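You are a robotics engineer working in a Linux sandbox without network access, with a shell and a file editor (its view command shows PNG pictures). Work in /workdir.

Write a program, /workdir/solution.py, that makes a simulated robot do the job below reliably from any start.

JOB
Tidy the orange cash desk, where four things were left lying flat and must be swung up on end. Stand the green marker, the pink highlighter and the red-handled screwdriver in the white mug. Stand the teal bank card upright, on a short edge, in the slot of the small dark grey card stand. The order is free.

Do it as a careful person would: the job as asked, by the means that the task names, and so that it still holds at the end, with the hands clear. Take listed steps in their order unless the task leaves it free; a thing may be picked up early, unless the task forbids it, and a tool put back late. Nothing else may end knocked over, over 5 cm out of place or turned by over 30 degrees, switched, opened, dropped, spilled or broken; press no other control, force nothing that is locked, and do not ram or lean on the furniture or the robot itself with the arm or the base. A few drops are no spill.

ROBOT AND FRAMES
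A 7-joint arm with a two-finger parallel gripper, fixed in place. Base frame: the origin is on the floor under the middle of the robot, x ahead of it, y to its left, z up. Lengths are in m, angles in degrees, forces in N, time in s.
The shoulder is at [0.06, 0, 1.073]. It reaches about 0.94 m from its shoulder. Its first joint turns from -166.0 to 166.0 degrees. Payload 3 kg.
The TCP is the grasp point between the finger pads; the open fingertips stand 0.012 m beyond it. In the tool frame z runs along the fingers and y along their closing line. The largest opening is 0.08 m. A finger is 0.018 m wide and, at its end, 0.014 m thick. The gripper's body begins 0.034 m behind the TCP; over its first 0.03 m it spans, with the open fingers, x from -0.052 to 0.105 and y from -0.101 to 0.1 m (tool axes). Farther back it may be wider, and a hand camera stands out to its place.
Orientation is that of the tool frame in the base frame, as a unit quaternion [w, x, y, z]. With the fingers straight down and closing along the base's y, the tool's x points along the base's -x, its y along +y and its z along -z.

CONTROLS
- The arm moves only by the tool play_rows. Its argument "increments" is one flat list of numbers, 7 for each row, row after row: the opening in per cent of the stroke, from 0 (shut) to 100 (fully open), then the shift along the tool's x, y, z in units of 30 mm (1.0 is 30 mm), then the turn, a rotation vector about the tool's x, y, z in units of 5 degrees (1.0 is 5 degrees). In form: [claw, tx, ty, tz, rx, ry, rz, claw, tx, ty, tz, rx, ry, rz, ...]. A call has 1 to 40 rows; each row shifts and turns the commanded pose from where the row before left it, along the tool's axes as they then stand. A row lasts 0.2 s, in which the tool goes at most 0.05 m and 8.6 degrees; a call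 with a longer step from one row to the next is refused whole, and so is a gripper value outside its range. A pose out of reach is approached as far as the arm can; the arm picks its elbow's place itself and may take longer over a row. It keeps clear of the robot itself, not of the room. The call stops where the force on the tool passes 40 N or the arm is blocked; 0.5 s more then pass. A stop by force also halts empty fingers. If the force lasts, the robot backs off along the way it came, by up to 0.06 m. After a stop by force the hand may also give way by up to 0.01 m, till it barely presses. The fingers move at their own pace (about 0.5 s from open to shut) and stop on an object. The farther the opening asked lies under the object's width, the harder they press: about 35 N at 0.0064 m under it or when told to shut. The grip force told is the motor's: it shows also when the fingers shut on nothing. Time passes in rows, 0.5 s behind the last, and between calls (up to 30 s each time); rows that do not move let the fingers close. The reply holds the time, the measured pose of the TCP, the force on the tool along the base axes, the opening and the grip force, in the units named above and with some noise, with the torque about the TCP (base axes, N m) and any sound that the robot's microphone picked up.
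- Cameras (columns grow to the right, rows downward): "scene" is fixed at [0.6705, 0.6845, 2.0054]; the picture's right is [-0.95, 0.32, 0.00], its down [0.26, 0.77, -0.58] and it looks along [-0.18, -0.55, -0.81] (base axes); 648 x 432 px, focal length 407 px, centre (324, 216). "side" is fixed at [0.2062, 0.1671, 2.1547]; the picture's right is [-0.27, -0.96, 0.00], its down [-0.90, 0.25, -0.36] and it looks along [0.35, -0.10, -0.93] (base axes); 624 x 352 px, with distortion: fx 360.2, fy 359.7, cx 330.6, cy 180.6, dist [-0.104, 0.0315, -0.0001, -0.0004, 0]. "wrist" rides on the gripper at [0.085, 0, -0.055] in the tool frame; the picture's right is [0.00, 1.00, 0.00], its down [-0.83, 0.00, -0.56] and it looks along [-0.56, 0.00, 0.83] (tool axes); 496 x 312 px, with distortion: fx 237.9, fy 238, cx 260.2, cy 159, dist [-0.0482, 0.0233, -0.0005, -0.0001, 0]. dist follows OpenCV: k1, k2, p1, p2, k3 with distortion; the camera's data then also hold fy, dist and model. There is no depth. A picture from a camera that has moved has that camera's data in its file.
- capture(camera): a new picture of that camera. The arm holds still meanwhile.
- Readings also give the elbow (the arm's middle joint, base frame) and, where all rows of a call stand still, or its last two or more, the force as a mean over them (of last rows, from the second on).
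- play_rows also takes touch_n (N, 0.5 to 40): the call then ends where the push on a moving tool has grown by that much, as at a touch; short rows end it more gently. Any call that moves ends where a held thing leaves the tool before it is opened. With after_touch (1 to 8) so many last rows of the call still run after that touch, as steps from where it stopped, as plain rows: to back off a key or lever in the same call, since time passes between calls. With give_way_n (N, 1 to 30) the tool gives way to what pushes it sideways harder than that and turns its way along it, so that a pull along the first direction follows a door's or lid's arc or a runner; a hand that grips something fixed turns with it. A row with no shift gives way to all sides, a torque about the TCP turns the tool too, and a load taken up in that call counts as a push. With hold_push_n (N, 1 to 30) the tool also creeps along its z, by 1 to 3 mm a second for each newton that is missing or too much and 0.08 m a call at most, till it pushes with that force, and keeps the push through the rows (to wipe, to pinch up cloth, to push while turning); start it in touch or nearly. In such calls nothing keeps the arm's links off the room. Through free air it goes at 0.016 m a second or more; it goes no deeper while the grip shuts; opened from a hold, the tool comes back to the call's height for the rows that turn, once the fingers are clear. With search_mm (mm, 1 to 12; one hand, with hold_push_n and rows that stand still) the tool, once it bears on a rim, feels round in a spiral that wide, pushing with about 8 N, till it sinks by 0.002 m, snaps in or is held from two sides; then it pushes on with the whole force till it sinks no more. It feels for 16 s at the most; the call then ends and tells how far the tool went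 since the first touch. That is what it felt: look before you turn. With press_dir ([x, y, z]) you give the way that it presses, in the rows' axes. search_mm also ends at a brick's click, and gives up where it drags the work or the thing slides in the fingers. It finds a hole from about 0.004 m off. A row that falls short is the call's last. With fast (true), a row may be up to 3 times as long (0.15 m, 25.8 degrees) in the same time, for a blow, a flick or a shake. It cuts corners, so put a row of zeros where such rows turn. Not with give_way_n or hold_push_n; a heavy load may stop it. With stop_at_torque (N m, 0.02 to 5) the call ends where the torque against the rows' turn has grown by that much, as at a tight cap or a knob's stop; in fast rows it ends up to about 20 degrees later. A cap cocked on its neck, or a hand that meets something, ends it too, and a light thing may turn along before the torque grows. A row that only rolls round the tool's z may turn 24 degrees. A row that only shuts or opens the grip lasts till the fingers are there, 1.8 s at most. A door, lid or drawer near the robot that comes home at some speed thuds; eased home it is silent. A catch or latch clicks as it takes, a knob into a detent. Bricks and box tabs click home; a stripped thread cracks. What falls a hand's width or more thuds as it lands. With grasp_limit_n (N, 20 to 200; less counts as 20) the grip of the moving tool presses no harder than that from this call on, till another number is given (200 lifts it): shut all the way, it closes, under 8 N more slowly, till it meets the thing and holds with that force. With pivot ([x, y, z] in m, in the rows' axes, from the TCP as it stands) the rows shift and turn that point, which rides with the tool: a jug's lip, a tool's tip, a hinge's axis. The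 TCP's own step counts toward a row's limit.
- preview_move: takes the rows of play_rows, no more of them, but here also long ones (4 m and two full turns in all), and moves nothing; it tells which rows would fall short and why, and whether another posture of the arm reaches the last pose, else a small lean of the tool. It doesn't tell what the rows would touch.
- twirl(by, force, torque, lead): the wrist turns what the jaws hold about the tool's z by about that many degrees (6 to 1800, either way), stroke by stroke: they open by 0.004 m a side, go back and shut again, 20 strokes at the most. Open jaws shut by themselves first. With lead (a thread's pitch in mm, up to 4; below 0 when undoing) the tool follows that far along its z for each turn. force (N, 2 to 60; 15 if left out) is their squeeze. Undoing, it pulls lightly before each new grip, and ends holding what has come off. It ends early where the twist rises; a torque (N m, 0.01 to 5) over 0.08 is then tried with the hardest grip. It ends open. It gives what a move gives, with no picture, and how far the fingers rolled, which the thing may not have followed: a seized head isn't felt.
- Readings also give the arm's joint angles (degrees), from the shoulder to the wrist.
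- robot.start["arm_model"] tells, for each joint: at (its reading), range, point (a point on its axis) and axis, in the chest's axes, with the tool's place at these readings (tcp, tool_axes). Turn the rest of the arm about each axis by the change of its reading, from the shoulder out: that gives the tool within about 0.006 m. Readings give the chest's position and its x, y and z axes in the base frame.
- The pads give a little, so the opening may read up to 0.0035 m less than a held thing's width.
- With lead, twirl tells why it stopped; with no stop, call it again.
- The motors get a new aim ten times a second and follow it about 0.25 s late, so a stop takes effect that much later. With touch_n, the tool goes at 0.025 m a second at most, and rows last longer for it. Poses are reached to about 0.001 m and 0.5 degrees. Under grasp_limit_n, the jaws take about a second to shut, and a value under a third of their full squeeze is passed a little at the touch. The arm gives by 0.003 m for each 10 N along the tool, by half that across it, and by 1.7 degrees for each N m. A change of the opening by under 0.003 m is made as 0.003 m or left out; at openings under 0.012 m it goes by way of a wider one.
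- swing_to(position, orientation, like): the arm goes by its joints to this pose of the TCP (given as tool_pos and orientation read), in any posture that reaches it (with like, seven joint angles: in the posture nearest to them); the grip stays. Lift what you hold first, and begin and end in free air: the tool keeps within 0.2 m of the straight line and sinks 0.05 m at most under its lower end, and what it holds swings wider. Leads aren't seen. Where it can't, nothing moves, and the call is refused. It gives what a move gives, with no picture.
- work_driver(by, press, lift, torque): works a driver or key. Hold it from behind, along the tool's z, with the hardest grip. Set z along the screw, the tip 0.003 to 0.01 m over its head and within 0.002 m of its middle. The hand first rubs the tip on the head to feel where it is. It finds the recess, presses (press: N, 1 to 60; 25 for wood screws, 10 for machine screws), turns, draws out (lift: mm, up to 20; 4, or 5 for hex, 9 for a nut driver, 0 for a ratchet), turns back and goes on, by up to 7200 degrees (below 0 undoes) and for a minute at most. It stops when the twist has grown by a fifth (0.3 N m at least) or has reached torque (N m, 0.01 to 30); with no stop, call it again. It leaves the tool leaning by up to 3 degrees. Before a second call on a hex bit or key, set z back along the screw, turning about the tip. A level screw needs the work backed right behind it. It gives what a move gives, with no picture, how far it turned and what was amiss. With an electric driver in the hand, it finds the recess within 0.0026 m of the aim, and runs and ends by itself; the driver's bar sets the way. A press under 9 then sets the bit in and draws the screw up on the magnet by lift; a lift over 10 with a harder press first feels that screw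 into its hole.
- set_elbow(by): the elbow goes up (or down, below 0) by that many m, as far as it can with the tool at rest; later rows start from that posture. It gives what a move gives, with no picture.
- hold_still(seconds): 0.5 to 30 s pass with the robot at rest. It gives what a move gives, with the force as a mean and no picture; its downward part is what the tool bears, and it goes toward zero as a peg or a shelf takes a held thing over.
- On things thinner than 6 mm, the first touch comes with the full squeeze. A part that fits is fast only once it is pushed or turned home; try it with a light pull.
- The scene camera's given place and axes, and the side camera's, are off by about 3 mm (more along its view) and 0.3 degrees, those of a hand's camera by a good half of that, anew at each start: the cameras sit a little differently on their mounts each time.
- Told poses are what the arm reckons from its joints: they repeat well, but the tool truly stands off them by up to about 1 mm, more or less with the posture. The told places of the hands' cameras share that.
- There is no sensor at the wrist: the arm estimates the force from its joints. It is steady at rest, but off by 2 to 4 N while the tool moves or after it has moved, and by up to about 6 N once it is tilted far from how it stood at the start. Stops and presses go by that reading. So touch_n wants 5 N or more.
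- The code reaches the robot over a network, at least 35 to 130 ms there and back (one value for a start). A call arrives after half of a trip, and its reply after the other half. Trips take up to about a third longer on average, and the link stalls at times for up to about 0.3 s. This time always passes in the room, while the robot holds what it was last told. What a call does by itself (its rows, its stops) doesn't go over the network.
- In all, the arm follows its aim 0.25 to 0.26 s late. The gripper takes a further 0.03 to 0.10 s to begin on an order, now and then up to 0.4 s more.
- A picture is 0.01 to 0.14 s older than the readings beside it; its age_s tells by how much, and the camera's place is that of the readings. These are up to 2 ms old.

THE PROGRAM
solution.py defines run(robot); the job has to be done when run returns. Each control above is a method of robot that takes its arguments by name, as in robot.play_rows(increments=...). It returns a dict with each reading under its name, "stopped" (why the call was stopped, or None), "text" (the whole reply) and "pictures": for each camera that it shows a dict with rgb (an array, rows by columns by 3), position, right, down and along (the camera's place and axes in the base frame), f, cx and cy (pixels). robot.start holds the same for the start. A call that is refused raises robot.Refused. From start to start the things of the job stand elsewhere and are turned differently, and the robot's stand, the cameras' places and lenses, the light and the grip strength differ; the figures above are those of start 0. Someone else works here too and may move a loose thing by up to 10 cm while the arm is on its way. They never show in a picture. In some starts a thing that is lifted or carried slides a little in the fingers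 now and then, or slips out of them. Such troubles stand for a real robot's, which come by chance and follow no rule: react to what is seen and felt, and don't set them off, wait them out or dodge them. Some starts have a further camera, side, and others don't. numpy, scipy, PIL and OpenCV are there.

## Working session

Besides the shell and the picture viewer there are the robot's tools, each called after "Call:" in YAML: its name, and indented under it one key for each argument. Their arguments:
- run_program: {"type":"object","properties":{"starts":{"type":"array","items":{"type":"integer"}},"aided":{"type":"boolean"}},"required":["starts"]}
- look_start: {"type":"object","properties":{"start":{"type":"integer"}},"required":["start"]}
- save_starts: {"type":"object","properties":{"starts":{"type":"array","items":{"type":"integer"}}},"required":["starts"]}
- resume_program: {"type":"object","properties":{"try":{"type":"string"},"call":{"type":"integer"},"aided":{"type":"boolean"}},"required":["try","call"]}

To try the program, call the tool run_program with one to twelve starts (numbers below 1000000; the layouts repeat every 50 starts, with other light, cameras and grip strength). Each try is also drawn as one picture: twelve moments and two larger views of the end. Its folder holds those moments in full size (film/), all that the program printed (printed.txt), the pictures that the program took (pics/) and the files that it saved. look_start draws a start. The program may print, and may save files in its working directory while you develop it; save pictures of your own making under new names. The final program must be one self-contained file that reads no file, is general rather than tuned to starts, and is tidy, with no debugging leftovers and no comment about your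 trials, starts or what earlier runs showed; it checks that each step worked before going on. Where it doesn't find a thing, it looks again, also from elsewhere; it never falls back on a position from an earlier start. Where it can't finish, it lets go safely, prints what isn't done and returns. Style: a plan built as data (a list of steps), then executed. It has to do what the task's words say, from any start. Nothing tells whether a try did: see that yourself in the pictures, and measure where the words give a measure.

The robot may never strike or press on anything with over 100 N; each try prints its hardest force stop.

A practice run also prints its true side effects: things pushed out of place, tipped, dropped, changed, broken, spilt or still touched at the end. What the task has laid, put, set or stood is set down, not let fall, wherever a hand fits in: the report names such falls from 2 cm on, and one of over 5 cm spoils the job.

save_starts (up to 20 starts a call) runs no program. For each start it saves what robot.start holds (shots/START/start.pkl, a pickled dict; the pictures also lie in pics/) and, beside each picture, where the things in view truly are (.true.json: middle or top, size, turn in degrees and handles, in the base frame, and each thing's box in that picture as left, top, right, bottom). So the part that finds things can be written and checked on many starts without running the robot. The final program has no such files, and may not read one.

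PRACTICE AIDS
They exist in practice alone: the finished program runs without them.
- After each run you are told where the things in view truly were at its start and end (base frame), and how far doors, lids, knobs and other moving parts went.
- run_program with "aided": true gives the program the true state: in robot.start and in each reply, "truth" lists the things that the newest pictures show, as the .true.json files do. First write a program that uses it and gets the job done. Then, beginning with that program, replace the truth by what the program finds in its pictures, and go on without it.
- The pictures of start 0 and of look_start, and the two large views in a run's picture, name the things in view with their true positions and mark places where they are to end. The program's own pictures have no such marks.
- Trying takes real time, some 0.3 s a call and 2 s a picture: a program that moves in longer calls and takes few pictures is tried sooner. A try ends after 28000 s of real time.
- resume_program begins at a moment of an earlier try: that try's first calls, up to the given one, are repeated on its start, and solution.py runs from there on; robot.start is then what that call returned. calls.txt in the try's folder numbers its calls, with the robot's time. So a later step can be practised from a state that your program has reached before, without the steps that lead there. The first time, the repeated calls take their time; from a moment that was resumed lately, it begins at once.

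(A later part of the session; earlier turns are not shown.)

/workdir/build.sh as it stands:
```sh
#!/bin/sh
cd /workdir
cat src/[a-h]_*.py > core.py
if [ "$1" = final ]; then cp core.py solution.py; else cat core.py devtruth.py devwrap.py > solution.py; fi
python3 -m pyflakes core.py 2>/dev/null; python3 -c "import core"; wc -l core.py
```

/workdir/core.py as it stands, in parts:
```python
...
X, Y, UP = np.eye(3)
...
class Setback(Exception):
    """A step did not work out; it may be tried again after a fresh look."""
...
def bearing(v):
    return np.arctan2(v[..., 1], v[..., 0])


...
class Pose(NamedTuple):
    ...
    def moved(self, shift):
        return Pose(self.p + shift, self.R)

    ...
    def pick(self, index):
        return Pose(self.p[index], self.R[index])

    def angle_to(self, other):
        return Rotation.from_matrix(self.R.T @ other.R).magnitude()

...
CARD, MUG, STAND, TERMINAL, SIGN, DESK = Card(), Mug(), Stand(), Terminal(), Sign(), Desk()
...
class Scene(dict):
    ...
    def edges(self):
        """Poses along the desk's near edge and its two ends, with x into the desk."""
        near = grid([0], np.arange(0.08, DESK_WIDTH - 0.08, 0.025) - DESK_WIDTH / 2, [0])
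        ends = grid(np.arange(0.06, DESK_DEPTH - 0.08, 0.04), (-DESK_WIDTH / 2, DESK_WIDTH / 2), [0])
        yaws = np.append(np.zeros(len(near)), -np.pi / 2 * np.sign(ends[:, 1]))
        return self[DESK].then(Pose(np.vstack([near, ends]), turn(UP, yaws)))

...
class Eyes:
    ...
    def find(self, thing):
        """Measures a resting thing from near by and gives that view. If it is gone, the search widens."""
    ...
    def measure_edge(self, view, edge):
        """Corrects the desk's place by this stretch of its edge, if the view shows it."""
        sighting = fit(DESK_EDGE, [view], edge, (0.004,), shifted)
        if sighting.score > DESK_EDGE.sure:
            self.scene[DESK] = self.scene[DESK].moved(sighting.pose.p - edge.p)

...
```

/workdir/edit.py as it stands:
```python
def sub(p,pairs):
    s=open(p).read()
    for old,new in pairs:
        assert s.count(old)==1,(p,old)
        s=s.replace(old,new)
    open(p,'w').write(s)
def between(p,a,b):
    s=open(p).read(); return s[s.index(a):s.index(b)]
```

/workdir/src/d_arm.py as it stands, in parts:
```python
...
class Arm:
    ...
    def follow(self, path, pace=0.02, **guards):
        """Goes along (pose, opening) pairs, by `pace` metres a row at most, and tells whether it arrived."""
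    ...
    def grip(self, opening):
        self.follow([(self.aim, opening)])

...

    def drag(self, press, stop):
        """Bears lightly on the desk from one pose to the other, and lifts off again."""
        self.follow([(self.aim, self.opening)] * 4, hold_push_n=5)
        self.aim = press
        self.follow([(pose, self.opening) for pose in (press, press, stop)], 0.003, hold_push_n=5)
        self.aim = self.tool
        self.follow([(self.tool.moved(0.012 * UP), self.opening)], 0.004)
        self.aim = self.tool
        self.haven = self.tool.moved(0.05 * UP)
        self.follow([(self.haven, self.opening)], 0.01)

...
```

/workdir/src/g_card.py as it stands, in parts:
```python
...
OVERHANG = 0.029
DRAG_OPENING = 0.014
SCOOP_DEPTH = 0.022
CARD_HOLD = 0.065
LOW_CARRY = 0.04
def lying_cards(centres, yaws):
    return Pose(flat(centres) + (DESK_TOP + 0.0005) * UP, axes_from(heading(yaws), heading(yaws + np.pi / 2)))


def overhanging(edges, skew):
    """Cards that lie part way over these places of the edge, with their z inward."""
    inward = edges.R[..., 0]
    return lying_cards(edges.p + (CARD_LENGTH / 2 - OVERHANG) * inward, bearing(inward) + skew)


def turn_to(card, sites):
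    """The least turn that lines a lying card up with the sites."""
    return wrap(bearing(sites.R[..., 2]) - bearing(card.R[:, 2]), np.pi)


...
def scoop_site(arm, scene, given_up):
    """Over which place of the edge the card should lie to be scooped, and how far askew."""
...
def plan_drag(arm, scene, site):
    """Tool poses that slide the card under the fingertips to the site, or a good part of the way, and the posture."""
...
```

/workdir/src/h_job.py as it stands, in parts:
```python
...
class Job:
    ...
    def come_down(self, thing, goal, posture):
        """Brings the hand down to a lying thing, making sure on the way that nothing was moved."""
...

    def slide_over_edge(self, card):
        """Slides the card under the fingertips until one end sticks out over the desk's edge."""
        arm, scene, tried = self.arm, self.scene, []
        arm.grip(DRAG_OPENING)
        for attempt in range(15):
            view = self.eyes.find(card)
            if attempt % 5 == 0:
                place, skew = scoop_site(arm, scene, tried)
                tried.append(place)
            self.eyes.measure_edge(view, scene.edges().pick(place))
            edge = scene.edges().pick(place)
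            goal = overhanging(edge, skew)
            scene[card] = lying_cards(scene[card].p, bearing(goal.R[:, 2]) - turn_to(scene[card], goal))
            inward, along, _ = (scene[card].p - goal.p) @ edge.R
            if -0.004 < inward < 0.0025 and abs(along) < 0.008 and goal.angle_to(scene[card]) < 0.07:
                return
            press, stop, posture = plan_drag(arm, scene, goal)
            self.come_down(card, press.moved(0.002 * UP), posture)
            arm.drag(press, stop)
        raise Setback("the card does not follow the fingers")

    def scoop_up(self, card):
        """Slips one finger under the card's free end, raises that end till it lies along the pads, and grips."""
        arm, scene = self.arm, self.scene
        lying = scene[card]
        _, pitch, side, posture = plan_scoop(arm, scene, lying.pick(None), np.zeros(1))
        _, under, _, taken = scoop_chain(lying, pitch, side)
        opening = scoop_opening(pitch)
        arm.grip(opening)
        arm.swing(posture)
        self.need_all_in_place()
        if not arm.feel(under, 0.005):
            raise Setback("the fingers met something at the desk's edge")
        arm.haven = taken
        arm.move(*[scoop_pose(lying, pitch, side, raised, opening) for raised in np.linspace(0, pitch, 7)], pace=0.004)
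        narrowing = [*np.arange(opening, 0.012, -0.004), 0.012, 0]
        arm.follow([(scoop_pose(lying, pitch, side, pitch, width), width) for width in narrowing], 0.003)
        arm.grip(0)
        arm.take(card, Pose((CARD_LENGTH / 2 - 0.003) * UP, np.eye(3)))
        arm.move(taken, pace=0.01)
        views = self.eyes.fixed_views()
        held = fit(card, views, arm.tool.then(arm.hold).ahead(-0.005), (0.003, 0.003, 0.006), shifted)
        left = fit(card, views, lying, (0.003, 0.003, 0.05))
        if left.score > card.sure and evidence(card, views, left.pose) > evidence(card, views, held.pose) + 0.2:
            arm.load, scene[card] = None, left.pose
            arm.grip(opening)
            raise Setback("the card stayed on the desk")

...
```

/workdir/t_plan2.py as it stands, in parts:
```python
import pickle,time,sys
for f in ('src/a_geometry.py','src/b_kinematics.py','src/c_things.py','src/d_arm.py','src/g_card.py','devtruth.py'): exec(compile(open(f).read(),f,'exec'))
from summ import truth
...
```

```bash
cd /workdir && cat src/f_sticks.py; cat devwrap.py
```

```text
# ---------------------------------------------------------------- planning for the pens and the screwdriver

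EASY_REACH = 0.56


def stick_opening(stick):
    return 2 * stick.radius + 0.012


def lying_grasps(stick, pose, head, tilt, inset, roll):
    """Tool poses on a lying stick, `inset` from its head, tilted back over it and rolled about it."""
    down = -head[:, None] * unit(flat(pose.R[:, 2]))
    up = unit(UP + np.tan(roll)[:, None] * np.cross(down, UP))
    side, lean = np.where(tilt < 0, -1, 1)[:, None], np.abs(tilt)[:, None]
    centred = Pose(pose.p - (stick.length / 2 - inset[:, None]) * down,
                   axes_from(np.sin(lean) * down - np.cos(lean) * up, side * down))
    lowest = centred.place(hand_points(stick_opening(stick))[:40])[..., 2].min(1, keepdims=True)
    return centred.moved((pose.p[2] - stick.radius + 0.0012 - lowest) * up)


def grasp_options(arm, scene, stick, grasps, tries):
    """The ways to come down on the grasps from above, with their costs."""
    points = grasps.place(hand_points(stick_opening(stick)))
    room = np.minimum(gap(scene.solids(but=[stick]), points[:, 40:]) - 0.003,
                      gap(scene.solids(but=[stick, DESK, CARD]), points[:, :40]))
    found = arm.options([grasps.moved(0.06 * UP), grasps], room > 0.001, tries)
    cost = found.cost + 0.3 * travel(found.first, arm.q) + 150 * np.maximum(0, 0.009 - room[found.index])
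    return found._replace(cost=cost)


def mug_seats(arm, scene, stick, holds):
    """Chains of tool poses, one for each hold, that stand a stick in the mug leaning on the rim, and their costs."""
    count, centre, grips = len(holds.p), flat(scene[MUG].p), holds.inverse()
    fellows = [solid for other in STICKS if other in scene.standing for solid in other.solids(scene[other])]
    radial = bearing(centre - arm.model.shoulder)
    outward = heading(RANDOM.uniform(-np.pi, np.pi, count))
    slant = 0.026 * RANDOM.random((count, 1)) ** 2
    offset = (0.019 if stick is SCREWDRIVER else 0.015) - slant
    axis = unit((MUG_BORE - stick.radius - 0.0005 - offset) * outward + MUG_DEPTH * UP)
    pointing = heading(radial + 1.7 * RANDOM.uniform(-1, 1, count) * RANDOM.random(count))
    axes = axes_from(np.sign(grips.p[:, 2:]) * axis, pointing) @ axes_from(UP, grips.R[..., 2]).transpose(0, 2, 1)
    seats = Pose(centre + offset * outward + MUG_FLOOR * UP + stick.length / 2 * axis, axes).then(grips)
    entry = seats.moved((MUG_DEPTH + 0.018) * UP + (slant - 0.005) * outward)
    above = entry.moved((0.06 if fellows else 0.02) * UP - 1.2 * slant * heading(radial))
    clear = seats.ahead(-0.04).moved(0.03 * UP)

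    points, solids = hand_points(stick_opening(stick)), scene.solids(but=[stick])
    room = np.minimum.reduce([gap(solids, seats.place(points[40:])), gap(fellows, seats.place(points[:40])),
                              gap(solids, seats.place(points[:40])) + 0.015, gap(solids, clear.place(points))])
    centres, radius = stick.balls()
    track = np.linspace(entry.then(holds).place(centres), seats.then(holds).place(centres), 3)
    spacing = gap(fellows, track, radius).min(0)
    # The first ones lean away from the robot, which leaves the near side for the hand with the next.
    tidy = np.abs(outward @ heading(radial) - 0.5) * (len(fellows) < len(STICKS) - 1)
    cost = 60 * np.maximum(0, 0.025 - room) + 150 * np.maximum(0, 0.004 - spacing) + tidy + 25 * slant[:, 0]
    return [above, entry, seats, clear], np.where((room > 0.006) & (spacing > -0.008), cost, np.inf)


def plan_end_pick(arm, scene, stick):
    """A grasp near one end from which the stick can be stood in the mug, and the posture above it; or nothing."""
    deepest = stick.length - MUG_DEPTH - 0.021
    kinds = grid(stick.heads, np.radians([-30, -20, -10, -1, 1, 10, 20, 30, 38, 45]),
                 np.unique(np.minimum([0.014, 0.02, 0.026], deepest)), [0])
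    grasps = lying_grasps(stick, scene[stick], *kinds.T)
    picks = grasp_options(arm, scene, stick, grasps, 12)
    if not len(picks.index):
        return None
    kind = RANDOM.choice(np.unique(picks.index), 3000)
    chain, seat_cost = mug_seats(arm, scene, stick, grasps.inverse().then(scene[stick]).pick(kind))
    seat_cost -= 20 * np.minimum(kinds[kind, 2], 0.02)
    places = arm.options(chain, np.isfinite(seat_cost))
    total = picks.cost[:, None] + places.cost + seat_cost[places.index] + travel(picks.first[:, None], places.first)
    total[picks.index[:, None] != kind[places.index]] = np.inf
    if not np.isfinite(total).any():
        return None
    best = total.min(1).argmin()
    return grasps.pick(picks.index[best]), picks.first[best]


def plan_any_pick(arm, scene, stick, pose):
    """A grasp anywhere on the body of a stick that lies in this pose, and the posture above it; or nothing."""
    kinds = grid((-1, 1), np.radians([-30, -15, -1, 1, 15, 30, 45]), np.arange(0.012, stick.length, 0.012),
                 np.radians([-6, 0, 6]))
    along = kinds[:, 0] * (stick.length / 2 - kinds[:, 2])
    kinds = kinds[(along > stick.body[0] + 0.01) & (along < stick.body[1] - 0.01)]
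    grasps = lying_grasps(stick, pose, *kinds.T)
    picks = grasp_options(arm, scene, stick, grasps, 4)
    if not len(picks.index):
        return None
    best = np.argmin(picks.cost + 5 * norm(grasps.p[picks.index] - pose.p) + 6 * np.abs(kinds[picks.index, 3]))
    return grasps.pick(picks.index[best]), picks.first[best]


def push_point(stick, end):
    """Where along it a stick is pushed sideways: in the middle of its body, or near one end."""
    return end * (stick.length / 2 - 0.025) if end else stick.body.mean()


def pushed(stick, pose, end, shifts):
    """Roughly where a lying stick goes in a push. Pushed near one end, it swings about the other."""
    touch = pose.ahead(push_point(stick, end)).p + shifts
    axis = unit(pose.R[:, 2] + end * shifts / (stick.length - 0.025))
    return stick.resting(touch - push_point(stick, end) * axis, bearing(axis))


def pushing_chain(scene, stick, way, stroke, end):
    """Chains of tool poses in which the shut fingers push a lying stick lengthways or sideways, and their costs."""
    pose, across, count = scene[stick], np.cross(UP, way), 1000
    wide = RANDOM.uniform((-0.95, -0.95, -0.8), (0.3, 0.95, 0.8), (count, 3))
    forward, aside, skew = wide.T[..., None]
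    yaw = bearing(way) + skew[:, 0] + np.pi / 2 * RANDOM.integers(4, size=count)
    axes = axes_from(forward * way + aside * across - UP, heading(yaw))
    points = Pose(np.zeros((count, 3)), axes).place(hand_points(0)[:40])
    lowest = points[..., 2].min(1, keepdims=True)
    front = np.where(points[..., 2] < lowest + 0.016, points @ way, -1)
    lead = front.max(1, keepdims=True)
    prong = np.average(points @ across, 1, np.exp((front - lead) / 0.002))[:, None]
    off_centre = RANDOM.uniform(-1, 1, (count, 1))
    if abs(way @ pose.R[:, 2]) > 0.5:
        touch = pose.p - stick.length / 2 * way + 0.005 * off_centre * across
    else:
        touch = pose.ahead(push_point(stick, end)).p - stick.radius * way + 0.015 * off_centre * across
    start = Pose(touch - (lead + 0.004) * way - prong * across + (0.003 - stick.radius - lowest) * UP, axes)
    stop = start.moved((stroke + 0.004) * way)
    track = np.linspace(start.place(hand_points(0)), stop.place(hand_points(0)), 2 + int(stroke / 0.02))
    room = np.minimum(gap(scene.solids(but=[stick]), track[:, :, 40:]) - 0.004,
                      gap(scene.solids(but=[stick, DESK, CARD]), track[:, :, :40])).min(0)
    cost = 2 * norm(wide) ** 2 + 0.5 * off_centre[:, 0] ** 2 + 150 * np.maximum(0, 0.01 - room)
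    return [start.moved(0.04 * UP), start, stop], np.where(room > 0.002, cost, np.inf)


def plan_push(arm, scene, stick):
    """A push that brings a stick within grasp, or nearer to that: the tool's first and last pose, and the posture."""
    def ease(place):
        return min(0.12, gap(others, place[None])) - abs(norm(flat(place - arm.model.shoulder)) - EASY_REACH)

    pose, others = scene[stick], scene.solids(but=[stick, DESK, CARD])
    next_best, most_ease = None, ease(pose.p) + 0.01
    strokes = (0.03, 0.05, 0.08, 0.11, 0.15, 0.2)
    for stroke, quarter, end in (*grid(strokes, range(4), [0]), *grid(strokes[1:3], (1, 3), (-1, 1))):
        way = heading(bearing(pose.R[:, 2]) + quarter * np.pi / 2)
        track = pushed(stick, pose, end, np.outer([*np.linspace(0, stroke + 0.005, 8), stroke - 0.007], way))
        space, after = gap(others, track.place(stick.balls()[0]), stick.radius), track.pick(-1)
        if space.min() < min(space[0], 0.004) - 0.003 or scene.inland(after.p) < 0.05:
            continue
        chain, cost = pushing_chain(scene, stick, way, stroke, end)
        found = arm.options(chain, np.isfinite(cost), 2)
        if len(found.index):
            best = np.argmin(found.cost + cost[found.index] + travel(found.first, arm.q))
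            push = chain[1].pick(found.index[best]), chain[2].pick(found.index[best]), found.first[best]
            if plan_any_pick(arm, scene, stick, after):
                return push
            if ease(after.p) > most_ease:
                next_best, most_ease = push, ease(after.p)
    if not next_best:
        raise Setback(f"found no way to get at the {stick.name}")
    return next_best


def plan_laying(arm, scene):
    """A tool pose that lays the held stick where it is easy to take, and the posture above it."""
    stick, count, aside = arm.load, 1200, DESK_WIDTH / 2 - 0.1
    spots = scene[DESK].place(RANDOM.uniform((0.08, -aside, 0), (0.45, aside, 0), (count, 3)))
    lying = stick.resting(spots, RANDOM.uniform(-np.pi, np.pi, count))
    upward = arm.hold.R.T @ np.cross(arm.hold.R[:, 2], Y) * -np.sign(arm.hold.R[0, 2])
    lying = Pose(lying.p, axes_from(lying.R[..., 2], UP) @ axes_from(UP, upward).T)
    tools, others = lying.then(arm.hold.inverse()), scene.solids(but=[DESK])
    space = gap(others, lying.place(stick.balls()[0]))
    outward = flat(spots - arm.model.shoulder)
    cost = (20 * np.maximum(0, 0.12 - space) + 4 * np.abs(norm(outward) - EASY_REACH)
            + stick.heads[0] * (lying.R[..., 2] * unit(outward)).sum(1))
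    usable = (space > 0.03) & (gap(others, tools.place(hand_points(stick_opening(stick)))) > 0.015)
    chain = [tools.moved(0.06 * UP), tools]
    best, posture = arm.choose(chain, np.where(usable, cost, np.inf), 2, f"lay the {stick.name} down")
    return tools.pick(best), posture




# ================= development wrapper: logging only
import pickle, sys, time, traceback
_real_run=run
def run(robot):
    out=open('out.txt','w',buffering=1); keep=sys.stdout; sys.stdout=out; np.set_printoptions(suppress=True,linewidth=200,precision=3)
    LOG=[]; T={}; J={}; t0=time.process_time()
    def note(tr):
        for t in tr or []:
            if t['name'] in NAMES:
                th=NAMES[t['name']]; old=T.get(th); T[th]=t
                if old and J and th in J['job'].scene.resting() and 'slide' not in J['tag'] and norm(np.subtract(old['centre'],t['centre']))>0.008: print('    [truly moved]',th.name,old['centre'],t['centre'],J['tag'],len(LOG))
    note(robot.start.get('truth'))
    class Rb:
        start=robot.start; Refused=robot.Refused
        def __getattr__(s,n):
            def call(**kw):
                a=J['job'].arm if J else None
                try: r=getattr(robot,n)(**kw)
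                except robot.Refused:
                    print('    [refused]',n,np.degrees(a.q).round(1).tolist(),np.round(kw.get('like',0),1).tolist()); raise
                if n=='swing_to' and not r.get('stopped') and np.abs(np.array(r['joint angles'])-kw['like']).max()>20: print('    [other posture]',r['joint angles'],np.round(kw['like']))
                if 'time_s' in r: J['t']=r['time_s']
                if n=='capture':
                    note(r.get('truth')); c=kw['camera']
                    LOG.append(dict(tag=J.get('tag'),cam=c,pic=r['pictures'][c],truth=r.get('truth'),q=a.q,tool=tuple(a.tool),width=a.width,load=a.load and a.load.name,hold=a.load and tuple(a.hold),mount=J['job'].eyes.mount_errors[c].copy(),scene={k.name:tuple(v) for k,v in J['job'].scene.items()},standing=[k.name for k in J['job'].scene.standing]))
                    for t in r.get('truth') or []:
                        if a.load and NAMES.get(t['name']) is a.load:
                            e=(a.tool.local(np.array(t['centre']))-a.hold.p)*1000
                            if norm(e)>6.5 and c!='side': print('    [in hand off]',e.round(),a.width,'pic',len(LOG)-1)
                elif r.get('stopped') and 'as much as was asked' not in r['stopped']: print('    [stop]',n,r['stopped'][:90],r['tool_pos'],r['wrist_force'],r['time_s'])
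                for l in r.get('text','').split('\n'):
                    if 'sound' in l or 'heard' in l: print('    [sound]',l[:100],r.get('time_s'))
                return r
            return call
    if robot.start['time_s']>0:
        pics={}
        for c in ('scene','side','wrist'):
            try: pics[c]=robot.capture(camera=c)['pictures'][c]
            except Exception: pass
        Rb.start=dict(robot.start,pictures=pics)
    def E(th,pose):
        k=STAND if th is SLOT else th
        if k not in T: return ''
        return 'err '+str(((pose.p-(np.array(T[k]['centre']) if th in STICKS or th is CARD else truth_pose(T[k]).p))*1000).round().astype(int))
    def spy(cls,name,after=None,before=None):
        f=getattr(cls,name) if isinstance(cls,type) else cls[name]
        def g(*a,**k):
            if before: before(*a)
            r=f(*a,**k)
            try:
                if after: after(r,*a)
            except Exception as e: print('spy',name,e)
            return r
        g.__name__=name
        setattr(cls,name,g) if isinstance(cls,type) else cls.__setitem__(name,g)
    def tag(name):
        def f(job,th=None,*a): J['tag']=name+' '+(th.colour if th else ''); print(f"{J.get('t',0):.0f}s cpu{time.process_time()-t0:.0f} p{len(LOG)}",J['tag'])
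        return f
    spy(Job,'__init__',lambda r,job,*a:J.update(job=job))
    for n in ('survey','locate','pick_up','push','set_down','stand_in_mug','check_mug','slide_over_edge','scoop_up','square_up','bring_to_stand','stand_in_slot','check_slot','check_all'):
        if hasattr(Job,n): spy(Job,n,before=tag(n))
    G=globals()
    spy(Eyes,'survey',lambda r,e:print('   ',*[(m*1000).round(1) for m in e.mount_errors.values()],*[f'{k.name[:9]} {E(k,v)}' for k,v in e.scene.items()]))
    if robot.start['time_s']>250: spy(Eyes,'survey',lambda r,e:[e.scene.pop(k,None) for k in STICKS])
    spy(Eyes,'find',lambda r,e,th:print('    found',th.name,e.scene[DESK].local(e.scene[th].p),E(th,e.scene[th])))
    spy(G,'search_in_mug',lambda r,s,*a:print('    in mug',s.colour,E(s,r),'lean',np.degrees(np.arccos(abs(r.R[2,2]))).round(),T.get(s,{}).get('foot_top_z')) if r else print('   NOT in mug',s.colour,T.get(s,{}).get('foot_top_z')))
    spy(G,'search_in_hand',lambda r,s,v,tool,h:print('    in hand' if r is h else '   [HOLD CHANGED]',s.colour,'before',E(s,tool.then(h)),'after',E(s,tool.then(r)),np.degrees(r.angle_to(h)).round()))
    spy(G,'search_slot',lambda r,*a:print('    slot',round(r.score,2),E(SLOT,r.pose)))
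    spy(G,'best_of',lambda r,th,*a:th is CARD_EDGE and print('    edge',round(r.score,2),E(CARD,r.pose)))
    spy(Eyes,'measure_hold',lambda r,e:print('    edge hold',r and (r.p*1000).round(1),e.arm.width))
    spy(G,'plan_scoop',lambda r,arm,sc,c,*a:print('    scoop',sc[DESK].local(c.p[r[0]])[:2].round(3),np.degrees([bearing(sc[DESK].R.T@c.R[r[0],:,2]),r[1]]).round(),r[2]))
    spy(Job,'grasp',lambda r,j,s,g,q:print('    grasp tilt',np.degrees(np.arcsin(g.R[2,0])).round(),'width',j.arm.width))
    spy(Arm,'follow',lambda r,a,p,*x:'as much as' in (a.stopped or '') and print('    touch',((a.tool.p-p[-1][0].p)*1000).round(1)))
    try: _real_run(Rb())
    except Exception: traceback.print_exc(file=out)
    finally:
        print('END',J.get('t'),[(k.colour,t['foot_top_z'],t['tilt']) for k,t in T.items()]); pickle.dump(LOG,open('log.pkl','wb')); sys.stdout=keep
```

```bash
cd /workdir && sed -n '/slide_over_edge/,$p' runs/041_start77/out.txt | cut -c1-170 | head -60; ls runs/041_start77 | head
```

```text
277s cpu54 p76 slide_over_edge teal
    found teal bank card [0.055 0.118 0.   ] err [-1  0  0]
    scoop [0.014 0.108] [ 0. 36.] -1.0
    found teal bank card [0.028 0.112 0.   ] err [-2  0  0]
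    found teal bank card [0.023 0.112 0.   ] err [-2  1  0]
    found teal bank card [0.024 0.112 0.   ] err [-2  1  0]
    found teal bank card [0.019 0.11  0.   ] err [-2  0  0]
    found teal bank card [0.014 0.109 0.   ] err [-2  1  0]
    scoop [0.014 0.258] [ 0. 42.] -1.0
    found teal bank card [0.016 0.235 0.   ] err [-2  0  0]
    found teal bank card [0.016 0.239 0.   ] err [-2  1  0]
    found teal bank card [0.013 0.256 0.   ] err [-2  0  0]
454s cpu85 p110 scoop_up teal
    scoop [0.013 0.256] [ 0. 42.] -1.0
477s cpu85 p114 square_up teal
    touch [-0.4 -0.3 22.5]
    touch [-0.2 -0.2 22.5]
    [in hand off] [  1.  -0. -18.] 0.0011 pic 116
    edge 0.64 err [0 0 0]
    edge hold [ 0.5 -0.1 22. ] 0.0011
512s cpu86 p117 stand_in_slot teal
    slot 0.88 err [0 2 0]
    touch [-0.7  0.1  3.4]
536s cpu87 p118 check_slot teal
544s cpu87 p120 check_all cool
    found white mug [0.484 0.128 0.   ] err [2 0 0]
    in mug pink err [ 4  1 -1] lean 5.0 [1.117, 1.239]
    in mug green err [ 2 -2 -2] lean 9.0 [1.116, 1.253]
    in mug red err [1 2 0] lean 10.0 [1.115, 1.259]
All four things stand where they should.
END 550.6 [('green', [1.116, 1.253], 93), ('cool', [1.11, 1.205], 0), ('pink', [1.117, 1.239], 90), ('red', [1.115, 1.259], 12), ('teal', [1.122, 1.208], 1), ('dark', [1.
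calls.txt
film
film.png
log.pkl
out.txt
pics
printed.txt
solution.py
```

```bash
cd /workdir && grep -n "hold_push" runs/041_start77/calls.txt | cut -c1-300 | head -20; head -5 runs/041_start77/calls.txt | cut -c1-300
```

```text
1 0.8 s play_rows
2 0.8 s capture
3 1.0 s capture
4 1.1 s capture
5 1.3 s capture
```

```bash
cd /workdir && cp -r src src_bak4 && python3 - <<'E'
from edit import *
old=between('src/h_job.py','    def slide_over_edge(','    def scoop_up(')
new='''    def slide_over_edge(self, card):
        """Slides the card under the fingertips until one end sticks out over the desk's edge."""
        arm, scene, tried = self.arm, self.scene, []
        arm.grip(DRAG_OPENING)
        view = self.eyes.find(card)
        for _ in range(3):
            place, skew = scoop_site(arm, scene, tried)
            tried.append(place)
            goal = self.unmet_goal(view, place, skew)
            for push in DRAG_PUSHES:
                if not goal:
                    break
                press, stop, posture = plan_drag(arm, scene, goal)
                self.come_down(card, press.moved(0.002 * UP), posture)
                arm.drag(press, stop, push)
                view = self.eyes.find(card)
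                goal = self.unmet_goal(view, place, skew)
            if not goal:
                return
        raise Setback("the card does not follow the fingers")

    def unmet_goal(self, view, place, skew):
        """The pose in which the card should overhang this place of the edge, or nothing if it lies so already."""
        scene = self.scene
        self.eyes.measure_edge(view, scene.edges().pick(place))
        edge = scene.edges().pick(place)
        goal = overhanging(edge, skew)
        scene[CARD] = lying_cards(scene[CARD].p, bearing(goal.R[:, 2]) - turn_to(scene[CARD], goal))
        inward, along, _ = (scene[CARD].p - goal.p) @ edge.R
        return None if -0.004 < inward < 0.0025 and abs(along) < 0.008 and goal.angle_to(scene[CARD]) < 0.07 else goal

'''
sub('src/h_job.py',[(old,new)])
sub('src/d_arm.py',[('''    def drag(self, press, stop):
        """Bears lightly on the desk from one pose to the other, and lifts off again."""
        self.follow([(self.aim, self.opening)] * 4, hold_push_n=5)''','''    def drag(self, press, stop, push):
        """Bears on the desk with a light push from one pose to the other, and lifts off again."""
        self.follow([(self.aim, self.opening)] * 4, hold_push_n=push)'''),
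('0.003, hold_push_n=5)','0.003, hold_push_n=push)')])
sub('src/g_card.py',[('DRAG_OPENING = 0.014\n','DRAG_OPENING = 0.014\nDRAG_PUSHES = (5, 5, 6.5, 8, 8)\n')])
E
./build.sh; awk 'length>120' src/*.py
```

```text
1898 core.py
```

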